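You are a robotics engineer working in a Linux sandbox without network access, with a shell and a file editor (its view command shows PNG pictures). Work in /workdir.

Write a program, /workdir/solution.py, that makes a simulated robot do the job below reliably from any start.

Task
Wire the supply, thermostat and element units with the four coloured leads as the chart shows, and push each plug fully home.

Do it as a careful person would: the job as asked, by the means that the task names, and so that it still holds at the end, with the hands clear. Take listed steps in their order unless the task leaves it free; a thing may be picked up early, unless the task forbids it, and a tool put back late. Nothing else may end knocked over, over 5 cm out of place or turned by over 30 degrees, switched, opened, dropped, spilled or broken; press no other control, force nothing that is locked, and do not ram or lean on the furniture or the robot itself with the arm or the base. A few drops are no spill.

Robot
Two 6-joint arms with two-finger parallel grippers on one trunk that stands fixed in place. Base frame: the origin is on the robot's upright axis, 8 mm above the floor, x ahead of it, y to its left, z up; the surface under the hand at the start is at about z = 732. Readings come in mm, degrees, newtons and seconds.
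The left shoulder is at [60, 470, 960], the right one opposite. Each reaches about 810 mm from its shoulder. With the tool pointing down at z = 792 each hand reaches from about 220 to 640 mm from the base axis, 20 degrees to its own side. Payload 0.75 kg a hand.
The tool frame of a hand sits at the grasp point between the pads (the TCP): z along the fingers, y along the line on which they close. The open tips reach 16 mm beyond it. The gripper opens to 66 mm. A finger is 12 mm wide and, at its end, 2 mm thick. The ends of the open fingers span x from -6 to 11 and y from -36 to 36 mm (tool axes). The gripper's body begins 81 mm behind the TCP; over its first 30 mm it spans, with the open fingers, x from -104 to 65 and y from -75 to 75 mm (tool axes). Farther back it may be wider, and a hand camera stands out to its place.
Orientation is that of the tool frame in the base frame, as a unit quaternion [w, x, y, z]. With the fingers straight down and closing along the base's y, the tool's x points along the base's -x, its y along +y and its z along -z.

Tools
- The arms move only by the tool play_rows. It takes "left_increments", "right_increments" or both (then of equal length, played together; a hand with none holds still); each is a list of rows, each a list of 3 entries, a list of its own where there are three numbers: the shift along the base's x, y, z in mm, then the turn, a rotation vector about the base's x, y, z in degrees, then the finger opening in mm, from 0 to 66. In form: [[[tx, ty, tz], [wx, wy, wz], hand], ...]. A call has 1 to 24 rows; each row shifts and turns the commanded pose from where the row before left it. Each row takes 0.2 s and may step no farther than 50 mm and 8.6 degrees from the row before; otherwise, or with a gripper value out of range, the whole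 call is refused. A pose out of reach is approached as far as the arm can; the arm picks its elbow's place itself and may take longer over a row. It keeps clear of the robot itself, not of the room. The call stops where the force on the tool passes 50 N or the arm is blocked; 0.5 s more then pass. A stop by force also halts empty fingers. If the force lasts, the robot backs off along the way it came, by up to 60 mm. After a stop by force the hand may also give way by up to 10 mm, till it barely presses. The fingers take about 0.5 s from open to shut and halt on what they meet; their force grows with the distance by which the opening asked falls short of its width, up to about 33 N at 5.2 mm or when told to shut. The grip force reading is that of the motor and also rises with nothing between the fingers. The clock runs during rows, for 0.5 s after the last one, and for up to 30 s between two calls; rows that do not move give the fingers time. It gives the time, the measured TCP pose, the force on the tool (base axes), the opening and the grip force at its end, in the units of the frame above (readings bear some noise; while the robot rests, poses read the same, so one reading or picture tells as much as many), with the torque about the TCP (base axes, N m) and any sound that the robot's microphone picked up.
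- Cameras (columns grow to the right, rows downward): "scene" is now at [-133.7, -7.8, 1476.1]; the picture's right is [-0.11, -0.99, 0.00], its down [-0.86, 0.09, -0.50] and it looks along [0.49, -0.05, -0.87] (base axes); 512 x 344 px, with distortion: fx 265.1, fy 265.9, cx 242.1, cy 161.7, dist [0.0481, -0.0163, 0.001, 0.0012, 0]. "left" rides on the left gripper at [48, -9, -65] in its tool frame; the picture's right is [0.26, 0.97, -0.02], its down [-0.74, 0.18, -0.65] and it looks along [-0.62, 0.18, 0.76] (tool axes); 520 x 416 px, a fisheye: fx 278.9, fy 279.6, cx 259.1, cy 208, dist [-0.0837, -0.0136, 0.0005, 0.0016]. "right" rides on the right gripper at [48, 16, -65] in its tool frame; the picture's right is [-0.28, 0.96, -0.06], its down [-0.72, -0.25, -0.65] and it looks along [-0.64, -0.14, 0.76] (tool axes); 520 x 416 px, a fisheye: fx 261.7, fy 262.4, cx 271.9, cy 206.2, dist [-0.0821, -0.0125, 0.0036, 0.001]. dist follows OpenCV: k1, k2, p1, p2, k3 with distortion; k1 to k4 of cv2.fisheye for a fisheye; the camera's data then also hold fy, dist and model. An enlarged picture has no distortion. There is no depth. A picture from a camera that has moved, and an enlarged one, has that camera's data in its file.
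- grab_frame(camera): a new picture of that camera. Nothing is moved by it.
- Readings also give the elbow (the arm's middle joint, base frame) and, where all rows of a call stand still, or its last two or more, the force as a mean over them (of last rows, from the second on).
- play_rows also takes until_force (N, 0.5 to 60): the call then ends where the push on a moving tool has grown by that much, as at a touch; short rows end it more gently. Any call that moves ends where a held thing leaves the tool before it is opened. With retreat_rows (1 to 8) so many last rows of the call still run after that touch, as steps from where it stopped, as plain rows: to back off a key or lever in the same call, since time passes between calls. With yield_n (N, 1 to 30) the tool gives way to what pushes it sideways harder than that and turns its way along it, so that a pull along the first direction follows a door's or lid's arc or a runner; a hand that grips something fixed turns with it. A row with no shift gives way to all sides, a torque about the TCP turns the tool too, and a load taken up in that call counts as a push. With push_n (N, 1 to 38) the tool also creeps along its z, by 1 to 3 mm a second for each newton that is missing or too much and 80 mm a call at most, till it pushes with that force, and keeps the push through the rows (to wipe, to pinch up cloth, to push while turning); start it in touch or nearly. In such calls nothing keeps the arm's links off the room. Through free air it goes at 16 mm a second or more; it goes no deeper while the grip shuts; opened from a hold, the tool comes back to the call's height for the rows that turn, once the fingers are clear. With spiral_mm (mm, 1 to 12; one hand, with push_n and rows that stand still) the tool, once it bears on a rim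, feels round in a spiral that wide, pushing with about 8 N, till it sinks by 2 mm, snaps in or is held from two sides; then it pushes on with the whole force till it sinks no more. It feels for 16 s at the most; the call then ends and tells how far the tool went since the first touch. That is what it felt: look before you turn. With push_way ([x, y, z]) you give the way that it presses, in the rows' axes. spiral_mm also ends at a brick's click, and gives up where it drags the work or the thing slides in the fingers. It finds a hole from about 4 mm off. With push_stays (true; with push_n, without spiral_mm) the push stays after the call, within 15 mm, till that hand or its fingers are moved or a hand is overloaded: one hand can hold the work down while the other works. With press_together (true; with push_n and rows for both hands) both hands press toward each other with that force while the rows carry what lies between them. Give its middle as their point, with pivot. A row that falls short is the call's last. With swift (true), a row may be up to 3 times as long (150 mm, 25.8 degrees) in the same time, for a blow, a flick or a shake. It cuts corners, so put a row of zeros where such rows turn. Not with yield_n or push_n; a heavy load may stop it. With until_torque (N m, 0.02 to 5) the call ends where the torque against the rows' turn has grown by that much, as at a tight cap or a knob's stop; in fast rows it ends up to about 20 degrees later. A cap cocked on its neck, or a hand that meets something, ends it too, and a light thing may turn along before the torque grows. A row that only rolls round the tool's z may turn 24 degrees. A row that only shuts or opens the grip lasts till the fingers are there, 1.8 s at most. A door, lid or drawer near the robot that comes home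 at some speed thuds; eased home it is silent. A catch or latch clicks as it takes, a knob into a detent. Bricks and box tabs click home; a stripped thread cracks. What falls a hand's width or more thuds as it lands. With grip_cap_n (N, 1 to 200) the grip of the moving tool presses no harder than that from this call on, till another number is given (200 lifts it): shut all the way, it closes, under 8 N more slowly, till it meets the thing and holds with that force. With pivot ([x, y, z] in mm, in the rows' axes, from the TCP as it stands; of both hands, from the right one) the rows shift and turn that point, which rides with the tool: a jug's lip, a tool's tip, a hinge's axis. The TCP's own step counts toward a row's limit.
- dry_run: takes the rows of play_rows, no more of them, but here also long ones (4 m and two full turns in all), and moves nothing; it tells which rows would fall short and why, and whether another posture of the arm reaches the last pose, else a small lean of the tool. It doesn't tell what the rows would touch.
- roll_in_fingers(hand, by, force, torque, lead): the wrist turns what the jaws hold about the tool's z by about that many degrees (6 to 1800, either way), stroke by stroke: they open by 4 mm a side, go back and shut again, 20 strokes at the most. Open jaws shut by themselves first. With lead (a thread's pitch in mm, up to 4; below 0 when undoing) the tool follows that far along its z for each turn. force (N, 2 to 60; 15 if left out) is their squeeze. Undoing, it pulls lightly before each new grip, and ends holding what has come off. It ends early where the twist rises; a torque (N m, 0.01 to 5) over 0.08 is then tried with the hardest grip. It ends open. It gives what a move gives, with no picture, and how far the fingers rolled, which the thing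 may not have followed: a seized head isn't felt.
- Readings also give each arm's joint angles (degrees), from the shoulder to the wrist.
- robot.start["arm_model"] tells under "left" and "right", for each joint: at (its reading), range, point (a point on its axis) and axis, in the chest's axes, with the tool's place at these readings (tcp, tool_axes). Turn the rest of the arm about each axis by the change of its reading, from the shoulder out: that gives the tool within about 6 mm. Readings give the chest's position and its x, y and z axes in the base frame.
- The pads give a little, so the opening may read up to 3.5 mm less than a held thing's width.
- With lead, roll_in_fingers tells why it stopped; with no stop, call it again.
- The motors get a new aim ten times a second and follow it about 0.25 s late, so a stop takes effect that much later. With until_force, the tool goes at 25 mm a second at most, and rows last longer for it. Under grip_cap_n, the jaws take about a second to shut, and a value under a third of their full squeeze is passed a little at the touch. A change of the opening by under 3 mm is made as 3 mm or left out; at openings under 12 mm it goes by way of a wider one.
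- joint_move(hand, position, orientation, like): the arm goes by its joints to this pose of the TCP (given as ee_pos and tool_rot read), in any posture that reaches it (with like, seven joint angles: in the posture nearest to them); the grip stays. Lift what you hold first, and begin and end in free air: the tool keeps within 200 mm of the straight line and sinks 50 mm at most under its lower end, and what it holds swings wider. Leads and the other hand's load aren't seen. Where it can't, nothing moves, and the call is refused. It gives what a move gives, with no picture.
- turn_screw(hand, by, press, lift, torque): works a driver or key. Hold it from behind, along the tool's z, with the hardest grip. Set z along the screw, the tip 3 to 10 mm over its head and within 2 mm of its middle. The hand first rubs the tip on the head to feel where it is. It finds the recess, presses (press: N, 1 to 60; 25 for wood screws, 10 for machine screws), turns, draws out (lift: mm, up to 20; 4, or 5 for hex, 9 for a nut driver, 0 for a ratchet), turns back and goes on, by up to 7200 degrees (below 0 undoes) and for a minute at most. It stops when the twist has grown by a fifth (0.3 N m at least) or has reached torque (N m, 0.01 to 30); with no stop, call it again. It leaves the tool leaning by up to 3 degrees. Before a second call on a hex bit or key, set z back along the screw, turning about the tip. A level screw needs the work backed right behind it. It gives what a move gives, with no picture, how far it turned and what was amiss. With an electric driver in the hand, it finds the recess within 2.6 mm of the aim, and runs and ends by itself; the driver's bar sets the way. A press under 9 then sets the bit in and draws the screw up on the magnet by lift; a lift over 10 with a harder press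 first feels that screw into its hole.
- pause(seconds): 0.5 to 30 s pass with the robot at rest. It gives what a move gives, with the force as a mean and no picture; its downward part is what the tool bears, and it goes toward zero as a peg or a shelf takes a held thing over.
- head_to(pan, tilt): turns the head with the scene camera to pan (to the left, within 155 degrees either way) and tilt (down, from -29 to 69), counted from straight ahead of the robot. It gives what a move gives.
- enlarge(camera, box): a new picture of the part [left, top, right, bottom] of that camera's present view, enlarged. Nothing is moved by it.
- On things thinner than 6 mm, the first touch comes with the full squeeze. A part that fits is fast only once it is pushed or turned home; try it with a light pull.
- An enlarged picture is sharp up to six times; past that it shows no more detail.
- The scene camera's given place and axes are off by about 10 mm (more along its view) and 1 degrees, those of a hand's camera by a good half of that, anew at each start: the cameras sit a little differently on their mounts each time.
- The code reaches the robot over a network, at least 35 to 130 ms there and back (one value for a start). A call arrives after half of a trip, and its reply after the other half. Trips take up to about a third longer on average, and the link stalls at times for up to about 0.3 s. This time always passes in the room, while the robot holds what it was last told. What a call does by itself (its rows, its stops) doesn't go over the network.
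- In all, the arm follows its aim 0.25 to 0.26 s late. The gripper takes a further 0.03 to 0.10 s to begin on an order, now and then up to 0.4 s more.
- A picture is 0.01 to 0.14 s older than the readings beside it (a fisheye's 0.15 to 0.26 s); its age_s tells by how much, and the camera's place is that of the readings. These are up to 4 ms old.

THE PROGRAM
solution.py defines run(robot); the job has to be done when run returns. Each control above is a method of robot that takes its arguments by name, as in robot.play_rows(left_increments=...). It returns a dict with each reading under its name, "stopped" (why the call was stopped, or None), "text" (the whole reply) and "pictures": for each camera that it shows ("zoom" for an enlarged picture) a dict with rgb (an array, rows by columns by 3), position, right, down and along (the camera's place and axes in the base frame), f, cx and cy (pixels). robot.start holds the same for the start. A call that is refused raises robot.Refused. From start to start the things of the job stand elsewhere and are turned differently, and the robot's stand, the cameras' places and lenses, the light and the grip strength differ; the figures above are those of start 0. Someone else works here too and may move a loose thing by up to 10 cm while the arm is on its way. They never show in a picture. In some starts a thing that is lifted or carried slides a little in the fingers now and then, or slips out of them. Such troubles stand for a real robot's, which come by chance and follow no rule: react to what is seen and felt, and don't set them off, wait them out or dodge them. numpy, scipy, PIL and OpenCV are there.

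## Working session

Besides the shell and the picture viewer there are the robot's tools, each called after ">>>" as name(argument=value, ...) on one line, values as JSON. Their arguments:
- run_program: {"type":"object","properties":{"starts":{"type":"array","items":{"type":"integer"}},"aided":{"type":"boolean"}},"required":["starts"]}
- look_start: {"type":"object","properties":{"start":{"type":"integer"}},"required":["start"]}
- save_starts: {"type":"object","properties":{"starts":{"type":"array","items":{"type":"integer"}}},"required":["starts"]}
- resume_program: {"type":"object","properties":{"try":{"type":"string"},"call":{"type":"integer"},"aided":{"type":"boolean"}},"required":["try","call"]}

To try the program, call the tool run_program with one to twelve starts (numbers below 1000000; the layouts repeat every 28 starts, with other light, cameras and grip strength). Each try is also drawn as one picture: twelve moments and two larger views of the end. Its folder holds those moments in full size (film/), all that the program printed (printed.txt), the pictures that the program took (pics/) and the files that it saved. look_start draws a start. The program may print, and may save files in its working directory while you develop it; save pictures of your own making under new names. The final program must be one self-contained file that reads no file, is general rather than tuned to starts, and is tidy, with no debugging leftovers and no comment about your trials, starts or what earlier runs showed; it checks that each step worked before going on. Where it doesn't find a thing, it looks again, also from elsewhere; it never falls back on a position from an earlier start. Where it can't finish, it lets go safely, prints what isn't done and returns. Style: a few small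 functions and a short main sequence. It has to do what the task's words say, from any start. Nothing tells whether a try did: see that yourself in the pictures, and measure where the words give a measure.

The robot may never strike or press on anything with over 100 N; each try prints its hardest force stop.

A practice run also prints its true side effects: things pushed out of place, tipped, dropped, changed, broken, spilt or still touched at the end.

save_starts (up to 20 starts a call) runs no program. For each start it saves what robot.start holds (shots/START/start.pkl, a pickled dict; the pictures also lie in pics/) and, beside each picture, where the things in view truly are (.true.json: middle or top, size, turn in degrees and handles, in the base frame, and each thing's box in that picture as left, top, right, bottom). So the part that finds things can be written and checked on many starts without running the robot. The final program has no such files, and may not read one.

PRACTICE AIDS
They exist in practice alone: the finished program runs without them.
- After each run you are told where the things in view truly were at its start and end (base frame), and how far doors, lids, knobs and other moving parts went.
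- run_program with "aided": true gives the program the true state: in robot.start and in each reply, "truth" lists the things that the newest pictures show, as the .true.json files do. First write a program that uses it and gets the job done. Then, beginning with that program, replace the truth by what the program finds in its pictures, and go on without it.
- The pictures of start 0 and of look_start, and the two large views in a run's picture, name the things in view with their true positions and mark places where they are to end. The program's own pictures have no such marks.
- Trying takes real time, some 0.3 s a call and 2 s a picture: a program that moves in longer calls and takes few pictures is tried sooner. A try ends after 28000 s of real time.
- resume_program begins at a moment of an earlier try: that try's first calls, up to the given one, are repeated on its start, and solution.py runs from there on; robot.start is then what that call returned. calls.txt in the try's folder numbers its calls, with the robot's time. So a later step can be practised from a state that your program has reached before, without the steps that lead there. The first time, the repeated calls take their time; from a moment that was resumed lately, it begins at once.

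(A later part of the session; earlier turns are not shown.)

```bash
cd /workdir && cat src/20_rig.py src/30_plug.py src/40_table.py
```

```text
# ---------------------------------------------------------------- the units and their sockets

UNIT_PLACES = np.array([1, 1, 1, 0, 0, -1, -1, -1])
SOCKET_PLACES = np.array([45, 0, -45, 25, -25, 45, 0, -45])   # from the middle of the unit
SOCKET_NAMES = ("supply L", "supply N", "supply E", "thermostat IN", "thermostat OUT",
                "element L", "element N", "element E")
DISC_RADIUS, SOCKET_HEIGHT = 9.0, 44.0

Sighting = namedtuple("Sighting", "picture sockets pixels")


class Rig:
    """The row of units. Its frame lies mid-way along the sockets, x pointing into them."""
    spread = np.array([30, 30, 30, 5, 10, 0.05])

    def __init__(self, values):
        self.values, (self.yaw, self.spacing, self.scale) = np.array(values), values[3:]
        self.frame = shift(*values[:3]) @ turn(2, self.yaw)
        self.places = UNIT_PLACES * self.spacing + SOCKET_PLACES * self.scale
        self.points = apply(self.frame, lattice(0, self.places, 0))
        self.table, self.way = values[2] - SOCKET_HEIGHT, self.frame[:3, 0]

    def socket(self, index):
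        return self.frame @ shift(y=self.places[index])


def find_discs(picture, frame, half_width, half_height):
    """The points of an upright plane at which the picture shows a socket's dark disc."""
    grid = apply(frame, lattice(0, np.arange(-half_width, half_width, 0.7),
                                np.arange(-half_height, half_height, 0.7)))
    flat = np.log(picture.sample(picture.grey(), grid) + 8)
    radius = norm(np.mgrid[-17:18, -17:18], axis=0) * 0.7
    model = (radius > DISC_RADIUS) + 0.35 * (abs(radius - 2.7) < 0.7)
    model = cv2.GaussianBlur((model - model.mean()).astype(np.float32), (0, 0), 1.2)
    match = cv2.matchTemplate(flat, model, cv2.TM_CCOEFF_NORMED)
    contrast = cv2.matchTemplate(flat, model - model.mean(), cv2.TM_CCORR) / (model ** 2).sum()
    peaks = (match == cv2.dilate(match, np.ones((25, 25)))) & (match > 0.76) & (contrast > 0.25)
    return grid[17:-17, 17:-17][peaks][np.argsort(-match[peaks])]


def disc_centre(picture, frame):
    """The exact middle of the disc that shows near a frame's origin, or None."""
    angles = np.linspace(0, 2 * np.pi, 90, endpoint=False)
    spokes = np.c_[0 * angles, np.cos(angles), np.sin(angles)]
    terms = np.c_[spokes + (1, 0, 0), np.cos(2 * angles), np.sin(2 * angles)]
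    radii = np.linspace(0.65, 1.35, 100) * DISC_RADIUS
    for _ in range(2):
        shades = picture.sample(picture.grey(), apply(frame, spokes[:, None] * radii[:, None]))
        rim = radii[np.gradient(cv2.GaussianBlur(shades, (25, 3), 0), axis=1).argmax(1)]
        fit = least_squares(lambda v: terms @ v - rim, [np.median(rim), 0, 0, 0, 0],
                            lambda v: terms.copy(), loss="cauchy", f_scale=0.15)
        frame = frame @ shift(0, *fit.x[1:3])
    return frame[:3, 3] if np.mean(abs(fit.fun) < 0.25) > 0.7 else None


def sight(picture, rig, sockets, slack):
    """Measure a group of sockets that shows within slack of its expected place, or None."""
    expected = rig.points[sockets]
    middle = pose(expected.mean(0), rig.frame[:3, :3])
    found = find_discs(picture, middle, np.ptp(rig.places[sockets]) / 2 + slack + 15, slack + 15)
    for offset in sorted(found - expected[0], key=norm):
        gaps = norm(found - (expected + offset)[:, None], axis=2)
        if gaps.min(1).max() < 3 + 0.2 * slack:
            centres = [disc_centre(picture, pose(p, middle[:3, :3])) for p in found[gaps.argmin(1)]]
            if all(centre is not None for centre in centres):
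                return Sighting(picture, sockets, picture.project(centres))
    return None


def adjust(rig, cameras, sightings):
    """Fit the rig's place and the errors of the cameras and arms to all sightings."""
    parts = np.cumsum([6] + [len(camera.errors) for camera in cameras])[:-1]
    spread = np.concatenate([Rig.spread] + [camera.spread for camera in cameras])
    prior = np.r_[rig.values, np.zeros(len(spread) - 6)]

    def misfit(values):
        place, *errors = np.split(values, parts)
        points, result = Rig(place).points, [(values - prior) / spread]
        for picture, sockets, pixels in sightings:
            eye = picture.camera.corrected(picture.read, picture.joints,
                                           errors[cameras.index(picture.camera)])
            noise = picture.focus * (0.0005 + 0.1 / norm(points[sockets[0]] - eye[:3, 3]))
            result.append((picture.project(points[sockets], eye) - pixels).ravel() / noise)
        return np.concatenate(result)

    start = np.concatenate([rig.values] + [camera.errors for camera in cameras])
    fit = least_squares(misfit, start, x_scale=spread, max_nfev=6)
    place, *errors = np.split(fit.x, parts)
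    for camera, values in zip(cameras, errors):
        camera.errors = values
    return Rig(place), np.sqrt(np.mean(fit.fun[len(spread):] ** 2))


def find_rig(head):
    """A first estimate of the rig from the row of eight discs in the scene camera's view."""
    for x, half_width in ((510, 360), (450, 330), (580, 330), (510, 460)):
        plane = shift(x, 0, 780)
        picture = look(head, apply(plane, lattice(0, (-half_width, half_width), (-80, 80))))
        found = find_discs(picture, plane, half_width + 20, 160)[:8]
        if len(found) < 8:
            continue
        found = found[np.argsort(-found[:, 1])]
        pixels, usual = picture.project(found), np.r_[found.mean(0)[:2], 785, 0, 165, 0.97]
        fit = least_squares(lambda v: np.r_[(picture.project(Rig(v).points) - pixels).ravel(),
                                            (v - usual) / (200, 200, 15, 20, 3, 0.05)], usual)
        if abs(fit.fun[:16]).max() < 2.5:
            return Rig(fit.x)
    raise Setback("the eight sockets are not in view")


# Unit looked at (1 the arm's own, 0 the middle one), yaw, tilt, lean, distance, and the angle
# by which the unit lies ahead of the fingers' direction; for the left arm.
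VIEWS = ((1, 0, 35, 0, 300, 10), (1, -45, 30, 0, 280, 10), (0, -50, 35, 0, 400, 15),
         (0, -20, 40, 0, 260, 10), (0, 10, 15, -10, 330, 45), (1, 38, 30, 0, 270, 12),
         (1, 10, 45, 25, 320, 10), (1, -20, 5, 10, 230, 38), (1, 15, 25, -22, 270, 24),
         (1, 25, 10, -20, 220, 38), (1, 0, 20, 0, 170, 40), (0, 0, 15, -20, 180, 40))


def sight_units(camera, rig, units, slack):
    """Sightings of those of the units that lie in the camera's view."""
    size, result = np.array(camera.lens["rgb"].shape[1::-1]), []
    for unit in units:
        sockets = np.flatnonzero(UNIT_PLACES == unit)
        if norm(frame_pixels(camera, rig.points[sockets]) / size - 0.5, axis=1).max() < 0.45:
            margin = lattice(0, (-1, 1), (-1, 1)).reshape(-1, 1, 3) * (slack + 15)
            result.append(sight(look(camera, rig.points[sockets] + margin), rig, sockets, slack))
    return [sighting for sighting in result if sighting]


def calibrate(head, arms):
    """Look at the sockets from many sides to learn their places and the robot's own errors."""
    rig = find_rig(head)
    sightings = sight_units(head, rig, (1, 0, -1), 15)
    for arm in arms:
        views = 0
        for unit, yaw, tilt, lean, distance, ahead in VIEWS:
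            tool = hand_pose(rig.yaw + yaw * arm.side, tilt, lean * arm.side)
            target = shift(*arm.mount[:3, 3]) @ turn(1, -ahead) @ shift(z=distance)
            middle = apply(rig.frame, (0, unit * arm.side * rig.spacing, 0))
            arm.move(shift(*(middle - (tool @ target)[:3, 3])) @ tool, 66, step=40)
            seen = sight_units(arm, rig, (arm.side, 0), (50, 25, 25, 12)[min(views, 3)])
            if seen:
                views, sightings = views + 1, sightings + seen
                rig, scatter = adjust(rig, [head] + arms, sightings)
        park(arm)
        if views < 6 or scatter > 4:
            raise Setback(f"the {arm.name} camera did not see the sockets well enough")
    return rig




# ---------------------------------------------------------------- colours

USUAL_COLOURS = {"red": 1.1 + 0.05j, "brown": 0.6 + 0.3j, "green": -0.25 + 0.7j, "blue": -0.8 - 0.6j}


def chroma(rgb):
    """Colours as complex numbers, the angle being the hue; the picture's usual grey is zero."""
    light = np.log(cv2.GaussianBlur(rgb.astype(np.float32), (0, 0), 0.7) + 8)
    colours = light @ np.exp(2j * np.pi * np.arange(3) / 3).astype(np.complex64)
    greys = np.append(colours[(light.mean(2) > 3.7) & (abs(colours) < 0.3)], 0)
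    return colours - np.median(greys.real) - 1j * np.median(greys.imag)


def hue_gap(colours, other):
    return abs(np.angle(colours * np.conj(other), deg=True))


def colour_masks(colours, palette):
    """For each lead's colour, the pixels that show it."""
    soft = gaussian_filter(colours * abs(colours), 1.0)
    gaps = {name: hue_gap(soft, colour) for name, colour in palette.items()}
    least = np.minimum(np.min(list(gaps.values()), axis=0), 32)
    return {name: np.uint8((gap <= least) & (abs(colours) > 0.1 + 0.27 * abs(palette[name])))
            for name, gap in gaps.items()}


def learn_palette(colours):
    """The colours that the four leads have in this light."""
    colours, palette = colours[abs(colours) > 0.36], dict(USUAL_COLOURS)
    warm = np.angle(colours[hue_gap(colours, palette["brown"]) < 50])
    if len(warm) < 300:
        raise Setback("the leads are not in view")
    palette["red"], palette["brown"] = np.exp(1j * np.percentile(warm, (15, 90)))
    for _ in range(4):
        nearest = np.argmin([hue_gap(colours, colour) for colour in palette.values()], axis=0)
        for index, name in enumerate(palette):
            own = np.append(colours[nearest == index], USUAL_COLOURS[name])
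            palette[name] = own[abs(own) >= np.median(abs(own))].mean()
    return palette


def tuned(palette, name, picture, spot):
    """The palette with one colour as a picture shows it around a spot."""
    near = flatten(picture, apply(spot, lattice(np.arange(-10, 11), np.arange(-10, 11), 0)))
    own = near[abs(near / palette[name] - 1.1) < 0.5]
    return {**palette, name: own.mean()} if len(own) > 60 else palette


def tint(picture, colour):
    """How strongly each pixel of a picture shows a colour."""
    colours = chroma(picture.rgb)
    likeness = np.clip((38 - hue_gap(colours, colour)) / 18, 0, 1)
    return np.float32(np.minimum(abs(colours / colour), 1.2) * likeness)


def flatten(picture, points):
    """A picture's colours at a two-dimensional array of points."""
    colours = chroma(picture.rgb)
    return picture.sample(np.float32(np.dstack([colours.real, colours.imag])), points) @ (1, 1j)


def read_chart(head, rig):
    """The colour of each socket's lead, from the row of eight dots on the chart."""
    names = list(USUAL_COLOURS) * 2
    for half_width, vivid in itertools.product((290, 400), (0.3, 0.2, 0.4)):
        sheet = apply(rig.frame, lattice(240, (-half_width, half_width), (60, 220)))
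        picture = look(head, sheet)
        colours = chroma(picture.rgb)
        pixel = apply(inv(picture.pose), sheet)[..., 2].mean() / picture.focus
        inside = cv2.distanceTransform(np.uint8(abs(colours) > vivid), cv2.DIST_L2, 5) * pixel
        stats, centres = cv2.connectedComponentsWithStats(np.uint8(inside > 5.3))[2:]
        dots = centres[stats[:, 2:4].max(1) * pixel < 14]
        dots = dots[np.argsort(dots[:, 0])]
        for first, last in itertools.combinations(dots, 2):
            across = (last - first)[::-1] * (-1, 1) / norm(last - first)
            row = dots[abs((dots - first) @ across) * pixel < 4].round().astype(int)
            if len(row) == 8 and 280 < np.ptp(row[:, 0]) * pixel < 480:
                gaps = np.array([hue_gap(colours[row[:, 1], row[:, 0]], USUAL_COLOURS[name])
                                 for name in names]).T
                chosen = linear_sum_assignment(gaps ** 2)
                if gaps[chosen].max() < 35:
                    return [names[index] for index in chosen[1]]
    raise Setback("the chart could not be read")


# ---------------------------------------------------------------- a plug's exact pose

# A plug's frame lies in the middle of its body, x along the pin. These are its usual sizes, and
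# points on its two parts: the rounded body and the tapering sleeve behind it.
BODY, BEVEL, PIN = np.array([14.7, 6.86, 6.86]), 2.75, 16.0
BALL = np.array([p / norm(p) for p in itertools.product(range(-2, 3), repeat=3) if any(p)])
RING = np.array([turn(0, angle)[:3, 1] for angle in range(0, 360, 15)])
PARTS = ((lattice(*np.outer(BODY - BEVEL, (-1, 1)))[..., None, :] + BEVEL * BALL).reshape(-1, 3),
         np.vstack([4.45 * RING - (14.7, 0, 0), 2.8 * RING - (23.5, 0, 0)]))


def outline(picture, plug, scale):
    """Evenly spaced points, in a plug's frame, of its outline, and the picture's ways outward."""
    pixels = [np.float32(picture.project(apply(plug, part * scale))) for part in PARTS]
    hulls, result = [cv2.convexHull(part, returnPoints=False)[:, 0] for part in pixels], []
    for own, other in ((0, 1), (1, 0)):
        loop = np.c_[PARTS[own] * scale, pixels[own]][np.append(hulls[own], hulls[own][0])]
        length = np.r_[0, norm(np.diff(loop[:, 3:], axis=0), axis=1).cumsum()]
        stops = np.arange(0, length[-1], 0.7 * picture.zoom(plug))
        loop = np.transpose([np.interp(stops, length, column) for column in loop.T])
        out = (np.roll(loop, -1, 0) - np.roll(loop, 1, 0))[:, :2:-1] * (1, -1)
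        shown = [cv2.pointPolygonTest(pixels[other][hulls[other]], pixel, False) < 0
                 for pixel in loop[:, 3:]]
        result.append(np.c_[loop[:, :3], out / norm(out, axis=1, keepdims=True)][shown])
    return np.hsplit(np.vstack(result), [3])


def fit_plug(picture, shade, guess, spread, scale):
    """The plug's pose near a guess whose outline suits the edges of a tint, and how well it does.

    Poses are drawn again and again from around the best ones, on ever sharper edges.
    """
    random, mean, scatter = np.random.default_rng(0), np.zeros(6), 2 * np.eye(6)
    for reach in np.geomspace(2 + spread[1] / 4, 0.3, 12) * picture.zoom(guess):
        points, out = outline(picture, guess @ nudge(mean * spread), scale)
        draws = random.multivariate_normal(mean, scatter, 400)
        pixels = picture.project([apply(guess @ nudge(draw * spread), points) for draw in draws])
        soft = cv2.GaussianBlur(shade, (0, 0), reach / 2)
        inner, outer = (cv2.remap(soft, np.float32(pixels + side * out), None, cv2.INTER_LINEAR,
                                  borderMode=cv2.BORDER_REPLICATE) for side in (-reach, reach))
        match = ((inner - outer) / (0.4 + abs(inner - outer))).mean(1)
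        best = np.argsort(0.006 * (draws ** 2).sum(1) - match)[:40]
        mean, scatter = draws[best].mean(0), 0.8 * np.cov(draws[best].T) + 0.25 * scatter
    return guess @ nudge(mean * spread), match[best].mean()


# ---------------------------------------------------------------- the leads on the table

def table_colours(picture, rig, grid):
    """A picture's colours at points above the table; grey off it and where the units hide it."""
    points, eye = apply(inv(rig.frame), grid), apply(inv(rig.frame), picture.pose[:3, 3])
    shown = (abs(points[..., 1]) < 335) & (points[..., 0] > -292)
    for height in (-7, 20, 50, 90):
        sight_line = points + (eye - points) * height / (eye[2] - points[..., 2:])
        shown &= (sight_line[..., 0] < -2) | (abs(sight_line[..., 1]) > 242)
    return flatten(picture, grid) * shown


class Plan:
    """The leads as seen from above, on a millimetre grid at the height of a lying plug's axis."""

    def __init__(self, grid, colours, palette):
        self.grid, self.palette, self.masks = grid, palette, colour_masks(colours, palette)
        self.yaw = heading(grid[1, 0] - grid[0, 0])
        self.frame = shift(*grid[0, 0]) @ turn(2, self.yaw)

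    def at(self, image, points):
        cells = apply(inv(self.frame), points)[..., :2].round().astype(int)
        return image[tuple(np.moveaxis(np.clip(cells, 0, np.array(image.shape[:2]) - 1), -1, 0))]

    def others(self, colour):
        return np.uint8(sum(mask for name, mask in self.masks.items() if name != colour) > 0)

    def room(self, colour, thickness=1):
        """For each cell, the distance to the nearest part of another lead that is thicker."""
        free = cv2.medianBlur(1 - self.others(colour), 2 * thickness + 1)
        return cv2.distanceTransform(free, cv2.DIST_L2, 5)

    def plugs(self, colour):
        """Rough poses of the plugs of a colour, the plainest first."""
        dense, result = cv2.GaussianBlur(np.float32(self.masks[colour]), (0, 0), 5), []
        peaks = (dense == cv2.dilate(dense, np.ones((25, 25)))) & (dense > 0.52)
        found = [self.plug_near(colour, point) for point in self.grid[peaks]]
        for match, plug in sorted(found, key=lambda pair: -pair[0]):
            if match > 0.93 and all(norm((plug - other)[:3, 3]) > 12 for other in result):
                result.append(plug)
        return result

    def plug_near(self, colour, point):
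        """How well a plug fits near a point, and its pose; other cords may lie over it."""
        own = self.masks[colour]
        maybe = own + 0.5 * self.others(colour)
        zones = ((maybe, 1.0, lattice(np.arange(-15, 16, 2), np.arange(-9, 10, 2), 0)),
                 (maybe, 0.4, lattice(np.arange(-33, -16, 2), (-1.5, 0, 1.5), 0)),
                 (own, -0.3, lattice(np.arange(19, 28, 2), np.arange(-6, 7, 2), 0)),
                 (own, -0.3, lattice(np.arange(-30, -18, 2), (-8, -6, 6, 8), 0)),
                 (own, -0.5, lattice(np.arange(-14, 15, 4), (-14, -12, 12, 14), 0)))
        offsets, found = lattice(range(-8, 9, 2), range(-4, 5), 0).reshape(-1, 1, 1, 3), []
        for yaw in range(0, 360, 5):
            frame = shift(*point) @ turn(2, yaw)
            match = sum(weight * self.at(image, apply(frame, offsets + zone)).mean((1, 2))
                        for image, weight, zone in zones)
            found.append((match.max(), frame @ pose(offsets[match.argmax()].ravel())))
        return max(found, key=lambda pair: pair[0])

    def trace(self, colour, start):
        """Points all over a lead, and how far each lies from a start by way of the lead."""
        shown = cv2.medianBlur(self.masks[colour], 5)[::3, ::3] > 0
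        points = np.vstack([start, self.grid[::3, ::3][shown][:2500]])
        gaps = norm(points - points[:, None], axis=2) + 0.01
        links = np.where(gaps < 10, gaps, minimum_spanning_tree(gaps).toarray())
        return points, dijkstra(links, directed=False, indices=0)

    def cord(self, colour, near):
        """The pose of the bare, straight piece of cord next to a point, x along it, or None."""
        points = self.grid[self.masks[colour] > 0]
        gaps = norm(points - near, axis=1)
        if not np.any(gaps < 12):
            return None
        points, middle = points[gaps < 30], points[gaps.argmin()]
        middle = points[norm(points - middle, axis=1) < 7].mean(0)
        piece = points[norm(points - middle, axis=1) < 13]
        if len(piece) < 60:
            return None
        spreads, axes = np.linalg.eigh(np.cov(piece[:, :2].T))
        return shift(*middle) @ turn(2, heading(axes[:, 1])) if spreads[0] < 5.5 else None


def survey(cameras, rig, palette=None):
    """A plan of the table, its right half seen by one camera and its left half by the other."""
    grid = apply(rig.frame, lattice(np.arange(-300, 110), np.arange(-336, 336), 7 - SOCKET_HEIGHT))
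    colours = np.hstack([table_colours(look(camera, half[half[..., 0] > 205]), rig, half)
                         for camera, half in zip(cameras, np.hsplit(grid, 2))])
    return Plan(grid, colours, palette or learn_palette(colours))
```

```bash
cd /workdir && cat dev/build.py dev/hooks.py dev/wrap.py dev/resume.py dev/sum.py dev/sub.py dev/t37.py; cat dev/geo.py
```

```text
import sys,glob,os
a=[x for x in sys.argv[1:] if x!='--final']
t=''.join(open(f).read() for f in sorted(glob.glob('/workdir/src/*.py')))
t+=''.join('\n\n'+open(f).read() for f in a)
if '--final' not in sys.argv:
    t+=open('/workdir/dev/wrap.py').read()
    if os.path.exists('/workdir/dev/hooks.py'): t+=open('/workdir/dev/hooks.py').read()
open('/workdir/solution.py','w').write(t.rstrip()+'\n');compile(t,'solution.py','exec');print(len(t.splitlines()),'lines')

def _hook(name, show, before=None):
    f = globals()[name]
    def g(*a, **k):
        if before: before(*a, **k)
        t = _tm.process_time()
        try: r = f(*a, **k)
        except Setback as e: dbg(name, 'SETBACK', e); raise
        m = show(r, *a, **k)
        if m: dbg(name, *m)
        return r
    globals()[name] = g
_sp = lambda F: np.r_[F[:3, 3], heading(F[:, 0])].round()
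_hook('calibrate', lambda r, head, arms: (r.values, *[c.errors for c in [head] + arms], *[a.mount[:3, 3] for a in arms]))
_hook('learn_palette', lambda r, c: [(k, round(float(abs(v)), 2), round(float(np.angle(v, True)))) for k, v in r.items()])
_hook('next_move', lambda m, job, plan: ('===== NONE',) if m is None else ('=====', m.end.colour, m.end.socket, m.arm.name, 'DIRECT' if m.direct else f'SHIFT end={m.gap}' + '?' * (m.end.plug is None), _sp(m.spot), 'z', m.stance[:3, 2], 'cost %.0f' % m.cost))
_hook('resting_place', lambda r, *a: (_sp(r),))
_hook('locate', lambda r, job, m: (difference(inv(m.spot) @ r, pose()),))
_hook('fit_plug', lambda r, p, shade, guess, *a: (p.camera.name, difference(inv(guess) @ r[0], pose()), float(r[1])))
_hook('close_on', lambda r, job, arm, tool, o: (difference(arm.tool(), tool), r))
_hook('push_home', lambda r, job, arm, goal: (r[0], (arm.tool() - goal)[:3] @ np.r_[np.add(PAD, 30 * job.rig.way @ goal[:3, :3]), 1] @ job.rig.frame[:3, :3]))
_hook('press_again', lambda r, job, s, p: (s,))
_hook('carry', lambda r, job, arm, goal: (arm.value('width'), arm.value('mean force')))
_adv = Arm.advance
def _advance(self, goal, way, push=0.0):
    _adv(self, goal, way, push)
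    dbg('   adv', push, difference(self.tool(), goal), self.value('ft_force'), self.reply.get('heard', ''))
Arm.advance = _advance
_grip = Arm.grip
def _g(self, o):
    w = _grip(self, o); dbg('   grip', o, w); return w
Arm.grip = _g
_play = Arm.play
def _p(self, poses):
    try: _play(self, poses)
    finally:
        if self.reply.get('heard') or self.reply['stopped']: dbg('  HEARD', self.reply.get('heard'), self.reply['stopped'])
Arm.play = _p
# ---- dataset of pictures with their inputs
_REC = []; _CTX = {}
_look = look
def look(camera, points):
    p = _look(camera, points)
    _REC.append(dict(call=len(_LOG.calls), cam=camera.name, pose=p.pose, focus=p.focus, centre=p.centre, tool=camera.tool() if camera.name != 'scene' else None, **_CTX))
    return p
def _ctx(name, info):
    f = globals()[name]
    def g(*a, **k):
        old = dict(_CTX); _CTX.update(info(*a, **k), kind=name)
        try: return f(*a, **k)
        finally: _CTX.clear(); _CTX.update(old)
    globals()[name] = g
_J = {}
def _job(job):
    _J['job'] = job
    return dict(rig=job.rig.values, palette=job.palette, filled=set(job.filled))
_ctx('locate', lambda job, m, *a: dict(_job(job), spot=m.spot, end=m.gap, socket=m.end.socket, stance=m.stance))
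_ctx('held_stance', lambda job, arm, colour, stance, *a: dict(_job(job), colour=colour, stance=stance, width=arm.value('width')))
_ctx('check_sockets', _job)
_ctx('survey', lambda head, rig, *a: _job(_J['job']) if _J else dict(rig=rig.values, palette=None, filled=set()))
_STATES = {}
def _state(job):
    _STATES[len(_LOG.calls)] = dict(rig=job.rig.values.tolist(), head=job.head.errors.tolist(), wiring=job.wiring, palette={k: complex(v) for k, v in job.palette.items()}, filled=sorted(map(int, job.filled)), home=sorted(map(int, job.home)), arms=[(a.errors.tolist(), a.aim.tolist(), float(a.opening), a.shoulder.tolist()) for a in job.arms])
_hook('check_sockets', lambda r, job: None, _state)
_run2 = run
def run(robot):
    try: _run2(robot)
    finally:
        if 'recfile' not in getattr(robot, '__dict__', {}): _pk.dump(_STATES, open('states.pkl', 'wb'))
        _pk.dump(_REC, open(getattr(robot, '__dict__', {}).get('recfile') or 'rec.pkl', 'wb'))


# ======== practice logger
import pickle as _pk, time as _tm
np.set_printoptions(precision=2, suppress=True, linewidth=200)
class _Log:
    def __init__(s, robot):
        s._r, s.start, s.Refused, s.calls, s.now = robot, robot.start, robot.Refused, [], 0
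    def __getattr__(s, name):
        def call(**kw):
            try: r = getattr(s._r, name)(**kw)
            except s.Refused as e:
                s.calls.append((name, kw, {'refused': str(e)})); raise
            s.now = r.get('time_s', s.now)
            s.calls.append((name, kw, {**r, 'pictures': {k: {**v, 'rgb': None} for k, v in r['pictures'].items()}}))
            return r
        return call
_LOG = None
def dbg(*a):
    _DBG.write(' '.join([f'[{len(_LOG.calls)} {_LOG.now:.0f}s]'] + [f'{x:.2f}' if isinstance(x, float) else str(x) for x in a]) + '\n'); _DBG.flush()
_run = run
def run(robot):
    global _LOG, _DBG
    _LOG = _Log(robot); _DBG = getattr(robot, '__dict__', {}).get('dbgfile') or open('dbg.txt', 'w')
    try: _run(_LOG)
    finally:
        if 'dbgfile' not in getattr(robot, '__dict__', {}):
            _pk.dump(({**robot.start, 'pictures': {}}, _LOG.calls), open('calls.pkl', 'wb'))
"""python3 dev/resume.py RUNDIR CALL [exp.py]: builds solution.py that goes on from the last round's start <= CALL"""
import sys,pickle,os
S=pickle.load(open(sys.argv[1]+'/states.pkl','rb'));k=max(c for c in S if c<=int(sys.argv[2]))
open('/tmp/res.py','w').write(f'''_S = {S[k]!r}
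def _init(self, head, arms):
    self.head, self.arms, self.rig, self.wiring, self.palette = head, arms, Rig(np.array(_S['rig'])), _S['wiring'], _S['palette']
    self.filled, self.home, self.tried = set(_S['filled']), set(_S['home']), []
    head.errors = np.array(_S['head'])
    for a, (e, aim, o, sh) in zip(arms, _S['arms']): a.errors = np.array(e)
Job.__init__ = _init
_ainit = Arm.__init__
def _arm(self, robot, name):
    e, aim, o, sh = _S['arms'][name == 'right']
    robot.start.setdefault('arm_model', {{}}).setdefault(name, dict(point=[0, np.subtract(sh, robot.start['chest position'])]))
    _ainit(self, robot, name); self.aim = np.array(aim)
Arm.__init__ = _arm
''')
os.system('python3 dev/build.py /tmp/res.py '+' '.join(sys.argv[3:]));print('resume at call',k)
"""one line per move of a run"""
import sys,re,glob
for d in sys.argv[1:]:
    print('##',d);cur=None
    for l in open(d+'/dbg.txt'):
        m=re.match(r'\[(\d+) (\d+)s\]\s+(\S+) ?(.*)',l)
        if not m: continue
        n,t,k,r=m.groups();r=re.sub(r'\.(?=[ \]])','',re.sub(r'\s+',' ',r)).replace('[ ','[')
        if k=='next_move':
            if cur: print(cur)
            cur=f'{n} '+re.sub(r' z \[.*\]','',r.replace('===== ','')).replace('DIRECT','D').replace('SHIFT end=','S').replace('cost ','c').replace('left','L').replace('right','R')
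        elif cur is None: continue
        elif 'SETBACK' in r: cur+=f' |{n} {k}!'+('' if k in('locate','close_on') else r[8:40])
        elif k=='grip' and r.startswith('0 '): cur+=' w'+r[2:-1]
        elif k=='resting_place': cur+=' ->'+r
        elif k=='push_home': cur+=f' |{n} '+r.replace('True','SNAP').replace('False','no')
        elif k=='fit_plug' and float(r.split()[-1])<.36: cur+=' '+r[0]+r.split()[-1]
        elif k=='press_again': cur+=' PRESS'+r
        elif k=='HEARD' and 'snap None' not in r: cur+=' H:'+r[:30]
        elif k=='NOTE': cur+=' '+r
    print(cur)
def sub(p,*pairs):
    p='/workdir/src/'+p;t=open(p).read()
    for a,b in zip(pairs[::2],pairs[1::2]):
        assert t.count(a)==1,(t.count(a),a)
        t=t.replace(a,b)
    open(p,'w').write(t)
"""forces of the pushes"""
from geo import *
import re
for d in sys.argv[1:]:
    st,c=pickle.load(open(d+'/calls.pkl','rb'));t=open(d+'/dbg.txt').read()
    push={int(a):float(b) for a,b in re.findall(r'\[(\d+) \d+s\]\s+adv (\S+)',t)};out=[]
    for k,ok,x in re.findall(r'\[(\d+) \d+s\] push_home (True|False) \[\s*(\S+)',t):
        k=int(k)
        if float(x)<-9: continue
        n=list(c[k-1][1])[0].split('_')[0];sh=np.array([60,470 if n=='left' else -470,960.]);j=k;best=None
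        ks=[]
        while j==k or j in push: ks.append(j);j-=1
        ks=ks[::-1];sn=[j for j in ks if 'snap' in str(c[j-1][2].get('heard'))]
        for j in ks:
            if sn and j>=sn[0] or j not in push: break
            r=c[j-1][2];T=pose(r[n+'_ee_pos'],Rotation.from_quat(np.roll(r[n+'_tool_rot'],-1)).as_matrix());q=inverse(sh,T);J=forward(sh,q)[1]
            F=-np.array(r[n+'_ft_force']);lever=(wrist_of(T)-T[:3,3])/1000;tau=J.T@np.r_[F,np.cross(lever,F)-r[n+'_moment']]
            rad=(wrist_of(T)-sh)*(1,1,0);rad/=norm(rad);tan=np.array([rad[1],-rad[0],0])*np.sign(rad[1])
            dq=np.linalg.solve(J,[1,0,0,0,0,0]);fr=np.linalg.solve(J.T,(BIAS+PLAY*np.sign(dq))*STIFFNESS)[:3]
            ax=(F-fr)[0]
            if best is None or ax>best[0]: best=(ax,push[j],F@rad,F@tan,fr@rad)
        if best: out.append(f"{n[0]}{'' if ok=='True' else 'X' if c[k-1][2]['stopped'] else 'x'}{best[0]:.0f}"+(f"(p{best[1]:.0f} r{best[2]:.0f}-{best[4]:.0f} t{best[3]:.0f})" if ok!='True' else ''))
    print(d[5:],*out)
import pickle,numpy as np,cv2,sys,glob
sys.path.insert(0,'/workdir/dev')
from mont import montage
np.set_printoptions(precision=2,suppress=True,linewidth=200)
for f in sorted(glob.glob('/workdir/src/*.py')): exec(compile(open(f).read(),f,'exec'))
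def pic(d):
    p=Picture.__new__(Picture);p.rgb,p.focus,p.centre,p.pose=d['rgb'],d['focus'],d['centre'],d['pose'];p.d=d;return p
def geo(s,run='010'):
    r,P=pickle.load(open(f'/workdir/runs/{run}_start{s}/geo.pkl','rb'));return Rig(r),[pic(d) for d in P]
WIRING='brown blue green brown red red blue green'.split()
def recs(d,kind=None):
    """records of a run dir (rec.pkl) with their picture files"""
    R=pickle.load(open(d+'/rec.pkl','rb'));fs=sorted(glob.glob(d+'/pics/*_zoom.png'),key=lambda f:int(f.split('/')[-1].split('_')[0]))
    assert len(fs)==len(R),(d,len(fs),len(R))
    for r,f in zip(R,fs): r['file']=f;r['id']=d.split('/')[-1].replace('_start','/')+':'+str(r['call'])
    return [r for r in R if kind is None or r.get('kind')==kind]
def rpic(r): return pic(dict(r,rgb=cv2.imread(r['file'])[:,:,::-1].copy()))
def rec(i):
    a,b=i.split(':');return [r for r in recs('/workdir/runs/'+a.replace('/','_start')) if r['call']==int(b)][0]
def overlay(p,plug,scale,k=1.0):
    im=np.clip(p.rgb[:,:,::-1]*(220/np.percentile(p.rgb,99)),0,255).astype(np.uint8);im=cv2.resize(im,None,fx=k,fy=k,interpolation=cv2.INTER_CUBIC)
    I=lambda q:tuple(int(v) for v in (q+.5)*k)
    for q in p.project(apply(plug,outline(p,plug,scale)[0])): cv2.circle(im,I(q),1,(255,255,255),-1)
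    cv2.polylines(im,[np.int32([I(q) for q in p.project(apply(plug,(2*RING+(31,0,0))*scale))])],True,(255,255,0),1)
    c=p.project(apply(plug,lattice((-28,34),(-10,10),(-9,9)).reshape(-1,3)))*k;h=np.ptp(c,axis=0).max()
    return cv2.getRectSubPix(im,(int(h),int(h)),tuple(map(float,(c.max(0)+c.min(0))/2)))
def run_info(d):
    import re
    st,c=pickle.load(open(d+'/calls.pkl','rb'));t=open(d+'/dbg.txt').read()
    v=[np.array(x.split(),float) for x in re.findall(r'\[([^\]]*)\]',re.search(r'calibrate (.*)',t).group(1))]
    err=dict(left=v[2],right=v[3]);sh={n:np.add(st['arm_model'][n]['point'][1],st['chest position']) for n in err}
    def tool(call,n):
        r=c[call-1][2];T=pose(r[n+'_ee_pos'],Rotation.from_quat(np.roll(r[n+'_tool_rot'],-1)).as_matrix())
        return forward(sh[n],inverse(sh[n],T)+err[n][:6])[0]
    return c,t,tool
def held_set(pattern):
    """held records with the tool track of the following approach, in the socket's frame"""
    import re
    out=[]
    for d in sorted(glob.glob(pattern)):
        c,t,tool=run_info(d);P=[(int(a),b=='True',np.array(x.split(),float)) for a,b,x in re.findall(r'\[(\d+) \d+s\] push_home (True|False) \[([^\]]*)',t)]
        for r in recs(d,'held_stance'):
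            nx=[p for p in P if p[0]>r['call']][:1];r['track']=None
            if nx and all(x[0]=='play_rows' for x in c[r['call']:nx[0][0]]):
                rig=Rig(r['rig']);T=[tool(k,r['cam']) for k in range(r['call']+1,nx[0][0]+1)]
                s=norm(rig.points-T[-1][:3,3],axis=1).argmin();r['track']=[inv(rig.socket(s))@x for x in T];r['ok']=nx[0][2][0]>-9;r['snap']=nx[0][1]
            out.append(r)
    return out
```

```bash
cd /workdir && ls runs/023_start18 runs/023_start18/film && python3 dev/sum.py runs/023_start18 | cut -c1-400 && grep -n -E '^\[(24[0-9]|25[0-9]|26[0-2]) ' runs/023_start18/dbg.txt | cut -c1-200 && sed -n '248,262p' runs/023_start18/calls.txt | cut -c1-200
```

```text
runs/023_start18:
calls.pkl
calls.txt
dbg.txt
film
film.png
pics
printed.txt
rec.pkl
solution.py
states.pkl

runs/023_start18/film:
00_0s.png
01_18s.png
02_40s.png
03_65s.png
04_88s.png
05_111s.png
06_131s.png
07_165s.png
08_206s.png
09_257s.png
10_318s.png
11_375s.png
## runs/023_start18
82 brown 0 L D [388 203 738 135] c492 w12.6 |109 no [-12.94 -0.46 -1.82] |133 SNAP [0.44 -0.58 0.14]
141 brown 3 L D [377 -73 738 -75] c0 w12.3 |175 SNAP [0.02 -0.7 -0.66]
184 red 5 R D [298 -97 738 -105] c531 w12.3 |220 SNAP [1.56 -0.37 -1.12]
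230 red 4 R D [343 138 738 85] c72 w12.6 r0.25 ->[358 17 738 93] H:None stopped in row 4 (right h H:None stopped in row 4 (right h H:None stopped in row 5 (right h H:None stopped in row 5 (right h H:None stopped in row 5 (right h H:None stopped in row 5 (right h H:None stopped in row 5 (right h H:None stopped in row 5 (right h H:None stopped in row 5 (right h H:None stopped in row 6 (right h H:Non
136:[240 252s]    adv 0.00 [ 0.56  0.44  2.05  0.47 -0.15  0.3 ] [-5.3 -9.6  7.3] 
137:[241 253s]    grip 0 12.60
138:[241 253s] close_on [ 0.4   1.35  2.25  0.73 -0.24  0.37] 13.13
139:[245 262s] carry 12.6 [-0.47  9.27  3.16]
140:[246 262s] fit_plug right [-1.3   0.42 -0.72 -0.55 -2.38  0.75] 0.25
141:[246 262s] resting_place [358.  17. 738.  93.]
142:[249 269s] carry 12.6 [9.29 8.54 7.67]
143:[250 271s]    grip 22.60 22.40
144:[252 274s]   HEARD None stopped in row 4 (right hand): the force on the tool passed its limit at 50 N (the readings are from after the stop); the commanded pose is now the measured one
145:[253 275s]    grip 23.00 25.20
146:[254 277s]   HEARD None stopped in row 4 (right hand): the force on the tool passed its limit at 50 N (the readings are from after the stop); the commanded pose is now the measured one
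147:[255 278s]    grip 23.00 25.50
148:[256 279s]   HEARD None stopped in row 5 (right hand): the force on the tool passed its limit at 50 N (the readings are from after the stop); the commanded pose is now the measured one
149:[257 280s]    grip 23.00 25.20
150:[258 282s]   HEARD None stopped in row 5 (right hand): the force on the tool passed its limit at 50 N (the readings are from after the stop); the commanded pose is now the measured one
151:[259 282s]    grip 23.00 24.90
152:[260 284s]   HEARD None stopped in row 5 (right hand): the force on the tool passed its limit at 50 N (the readings are from after the stop); the commanded pose is now the measured one
153:[261 285s]    grip 23.00 25.50
154:[262 286s]   HEARD None stopped in row 5 (right hand): the force on the tool passed its limit at 50 N (the readings are from after the stop); the commanded pose is now the measured one
248 267.3 s play_rows
249 269.3 s play_rows
250 270.8 s play_rows
251 272.8 s play_rows
252 274.2 s play_rows
253 275.2 s play_rows
254 276.6 s play_rows
255 277.6 s play_rows
256 279.1 s play_rows
257 280.1 s play_rows
258 281.5 s play_rows
259 282.5 s play_rows
260 284.0 s play_rows
261 285.0 s play_rows
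262 286.5 s play_rows
```

```bash
cd /workdir && cat > /tmp/x1.py <<'EOF'
def run(robot):
    robot.head_to(pan=0, tilt=50)
    r = robot.grab_frame(camera="right")
    r = robot.grab_frame(camera="scene")
    robot.enlarge(camera="scene", box=[170, 120, 330, 260])
    robot.enlarge(camera="right", box=[150, 100, 400, 330])
    print({k: v for k, v in r.items() if k not in ('pictures', 'text')})
EOF
cp /tmp/x1.py solution.py; cat dev/mont.py
```

```text
import sys,cv2,numpy as np
def montage(ims,cols,w=None,labels=None):
    if w: ims=[cv2.resize(i,(w,int(i.shape[0]*w/i.shape[1])),interpolation=cv2.INTER_AREA if w<i.shape[1] else cv2.INTER_CUBIC) for i in ims]
    H=max(i.shape[0] for i in ims);W=max(i.shape[1] for i in ims)
    rows=(len(ims)+cols-1)//cols
    out=np.zeros((rows*H,cols*W,3),np.uint8)
    for k,i in enumerate(ims):
        if i.ndim==2:i=np.dstack([i]*3)
        y,x=k//cols*H,k%cols*W
        out[y:y+i.shape[0],x:x+i.shape[1]]=i
        if labels: cv2.putText(out,str(labels[k]),(x+3,y+14),0,0.45,(0,255,255),1)
    return out
if __name__=='__main__':
    fs=sys.argv[4:]
    cv2.imwrite(sys.argv[1],montage([cv2.imread(f) for f in fs],int(sys.argv[2]),int(sys.argv[3]),[f.split('/')[-1] for f in fs]))
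```

>>> resume_program(try="023_start18", call=251)

```text
start 18: the program ran to its end; ended at 274 s after 5 calls; force stops 0; side effects: rig brown lead is still touched; picture: runs/025_start18/film.png
truly, at the start (base frame, mm): blue lead middle [235.0, -61.0, 739.0]; blue plug middle [194.0, 169.0, 743.0], turned 69.0 degrees; blue plug middle [261.0, -289.0, 743.0], turned -26.0 degrees; red lead middle [340.0, 51.0, 741.0]; red plug middle [348.0, 214.0, 743.0], turned 113.0 degrees; red plug middle [293.0, -103.0, 743.0], turned -107.0 degrees; green lead middle [307.0, 50.0, 739.0]; green plug middle [252.0, 289.0, 743.0], turned -14.0 degrees; green plug middle [362.0, -189.0, 743.0], turned 107.0 degrees; brown lead middle [443.0, 44.0, 739.0]; brown plug middle [378.0, 211.0, 743.0], turned -93.0 degrees; brown plug middle [381.0, -124.0, 743.0], turned -75.0 degrees
truly, at the end (base frame, mm): blue lead middle [235.0, -61.0, 739.0]; blue plug middle [194.0, 169.0, 743.0], turned 68.0 degrees; blue plug middle [261.0, -289.0, 743.0], turned -26.0 degrees; red lead middle [365.0, -71.0, 753.0]; red plug middle [359.0, 47.0, 743.0], turned -118.0 degrees; red plug middle [497.0, -94.0, 780.0], turned 101.0 degrees; green lead middle [307.0, 50.0, 739.0]; green plug middle [252.0, 289.0, 743.0], turned -8.0 degrees; green plug middle [362.0, -189.0, 743.0], turned 111.0 degrees; brown lead middle [407.0, 93.0, 780.0]; brown plug middle [476.0, 235.0, 779.0], turned -83.0 degrees; brown plug middle [487.0, 51.0, 779.0], turned 107.0 degrees; wiring chart middle [740.0, 29.0, 860.0], turned -85.0 degrees
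{'stopped': None, 'taken': ''}
```

```bash
cd /workdir && ls runs/025_start18/pics runs/025_start18/film && python3 dev/mont.py view/m.png 2 700 runs/025_start18/pics/*zoom.png
```

```text
runs/025_start18/film:
00_0s.png
01_18s.png
02_40s.png
03_58s.png
04_76s.png
05_100s.png
06_118s.png
07_148s.png
08_174s.png
09_206s.png
10_257s.png
11_274s.png

runs/025_start18/pics:
289_right.json
289_right.png
290_scene.json
290_scene.png
291_zoom.json
291_zoom.png
292_zoom.json
292_zoom.png
```

View /workdir/view/m.png

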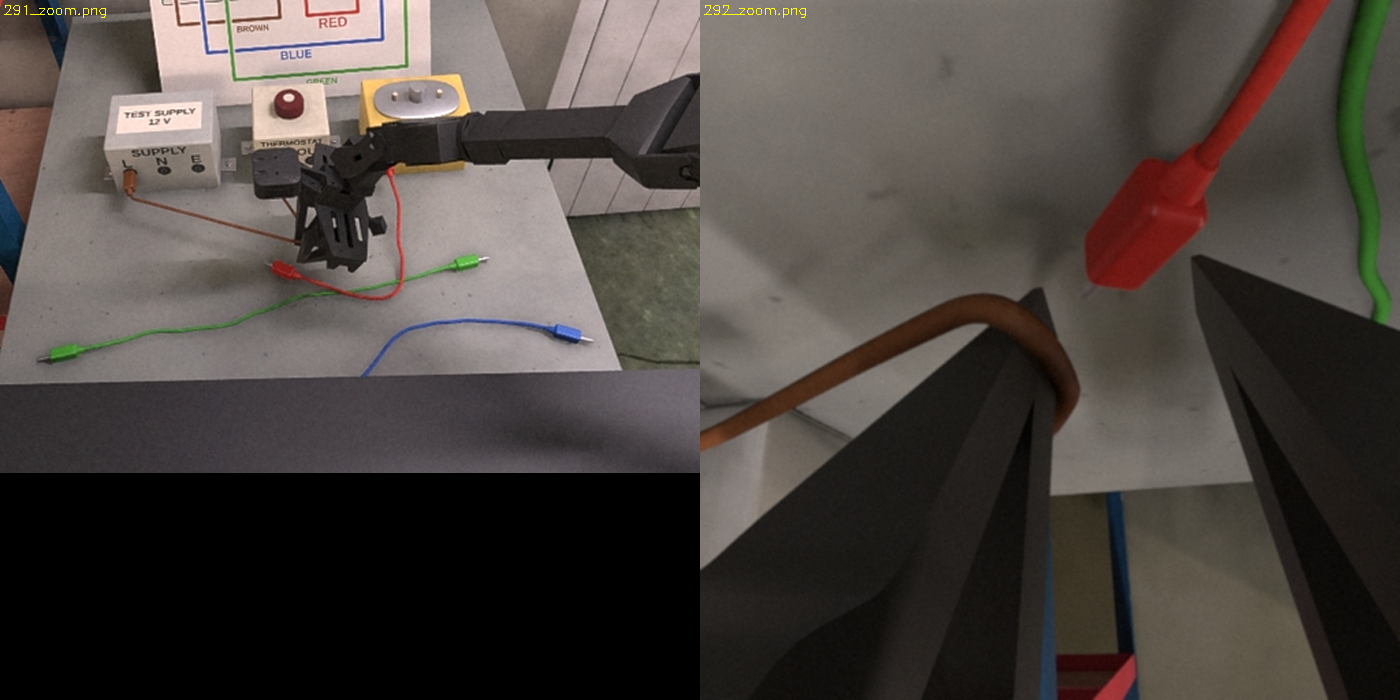

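```bash
cd /workdir && python3 dev/t37.py runs/022_start* runs/023_start* && python3 dev/sum.py runs/023_start24 | cut -c1-700
```

```text
022_start10 l8 l7 r6 l8 l5 r5 l7 r6
022_start11 l19 r17 l24 l22 r15 l22 r17 r25
022_start13 r17 r9 l5 l7 r3 l5 r5 l7
022_start14 l15 rX36(p22 r48-11 t10) r31 rX23(p15 r45-19 t9) rX26(p20 r42-18 t15) l13 l14 r18 l16 r17 rX30(p20 r47-18 t14) r26
022_start15 r15 l13 l9 l10 l9 l8 l19 rx19(p15 r29-11 t9) r19
022_start16 l11 r8 r10 l8 rx33(p25 r41-11 t17) r4 rX33(p22 r44-15 t18) r8 l13 r14
022_start8 r16 l15 r26 lX29(p20 r40-12 t11) l12 rx32(p22 r47-15 t12) r15 l20 l20 r19
022_start9 r27 lX35(p22 r47-12 t12) l20 r27 l18 l16 lx26(p25 r36-16 t18) l16 r19 r16
023_start17 r35 l11 l18 r24 r30 r21 r20 l24
023_start18 l16 l14 r20
023_start19 r21 l18 r26 l19 r27 r17 r28 l12
023_start20 l19 lx25(p25 r34-14 t17) l20 r19 l20 r23 r16 l21 r24
023_start21 r22 l15 r20 r27 l18 l13 l14 r15
023_start22 l16 l16 l16 r17 l11 l16 r16 l23
023_start23 l21 l13 r12 l13 r11 l16 l14 r16
023_start24 lx25(p25 r36-15 t15) lX22(p10 r41-16 t8) lX27(p18 r44-17 t13) lx25(p25 r35-17 t17) l23 lX33(p22 r44-10 t9) l17 l14 lX28(p18 r49-19 t11) lX26(p15 r44-18 t11) lX20(p15 r39-18 t10) lX23(p15 r43-19 t10) lX19(p12 r38-20 t10) l15 rx25(p22 r32-12 t15) rx33(p22 r44-13 t16) r27 l22 lx31(p25 r42-12 t13) l18 r21
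023_start25 l24 r13 r14 l25 r16 l16 r18 r24
023_start26 l18 l14 r12 l18 r13 l14 r23 r18
023_start27 r20 r16 l17 l15 r11 l15 r16 l18
## runs/023_start24
81 brown 3 L D [436 -45 747 -85] c421 w12.2 |109 no [-13.39 -0.67 0.46] |123 no [-13.88 -0.49 -0.96] |149 no [-1.85 0.54 -0.41] w12.2 H:None stopped in row 1 (left ha |172 no [-3.1 0.43 -0.38] PRESS3 w12.2 H:None stopped in row 1 (left ha |198 no [-3.25 0.42 0.06] PRESS3 w12.2 |224 no [-1.89 0.01 -0.3 ] PRESS3 w12.2 H:None stopped in row 1 (left ha |251 SNAP [0.53 0.36 -0.27] PRESS3
259 brown 0 L S38 [501 284 747 39] c185 w2.9 ->[411 250 747 27]
281 brown 0 L D [446 264 747 15] c0 w12.2 H:None stopped in row 1 (left ha |319 no [-0.3 0.1 -0.89] w12.2 |341 SNAP [0.5 -0.15 -0.43] PRESS0
350 red 5 L D [314 47 747 -100] c486 w12.2 |376 no [-14.44 -1.52 0.82] |390 no [-15.86 -3.82 -0.51] |404 no [-14.85 0.17 -0.27] |418 no [-15.91 -2.62 -2.34] |432 no [-14.49 0.14 -0.35] |446 no [-13.86 0.51 0.59] |470 SNAP [0 0.44 0.91] H:None stopped in row 2 (left ha
480 red 4 R S98 [383 73 747 106] c208 w2.9 ->[365 -68 747 90]
503 red 4 L D [300 83 747 100] c14 w12.2 |529 no [-13.76 -0.38 -1.42] H:None stopped in row 2 (left ha |553 no [-4.02 0.12 -0.45] w12.2 H:None stopped in row 2 (left ha |578 no [-5.15 0.29 -0.33] PRESS4 s0.35 w12.2 H:None stopped in row 2 (left ha |606 no [-4.89 0.48 0.13] PRESS4 w12.2 H:None stopped in row 2 (left ha |631 no [-4.88 -0.24 -0.33] PRESS4 w12.2 H:None stopped in row 2 (left ha |657 no [-4.27 0.02 -0.28] PRESS4 w12.6 |682 SNAP [0.75 -0.55 -0.21] PRESS4
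692 blue 6 R D [293 -88 747 -95] c605 w12.2 |728 no [-3.46 1.72 -0.25] w13.0 |756 no [-3.12 1.79 -0.9 ] PRESS6 w12.6 |784 SNAP [-0.76 2.21 -0.35] PRESS6
794 blue 1 L D [298 268 747 100] c0 w12.2 |830 SNAP [1.33 -0.03 -0.21] s0.35
840 green 2 L D [328 278 747 115] c622 w12.2 |877 no [-1.82 -0.11 -0.77] w12.2 |903 SNAP [0.72 0.23 -0.17] PRESS2
913 green 7 R S0 [342 -149 747 -165] c150 w12.2 ->[324 -86 747 147]
937 green 7 R D [316 -104 747 165] c28 w12.2 ->[382 -130 747 147] s0.35
967 green 7 R D [384 -135 747 150] c6 w16.2 w13.7 |1002 no [-14.52 1.31 -0.14] |1025 SNAP [0.66 1.08 -0.72]
```

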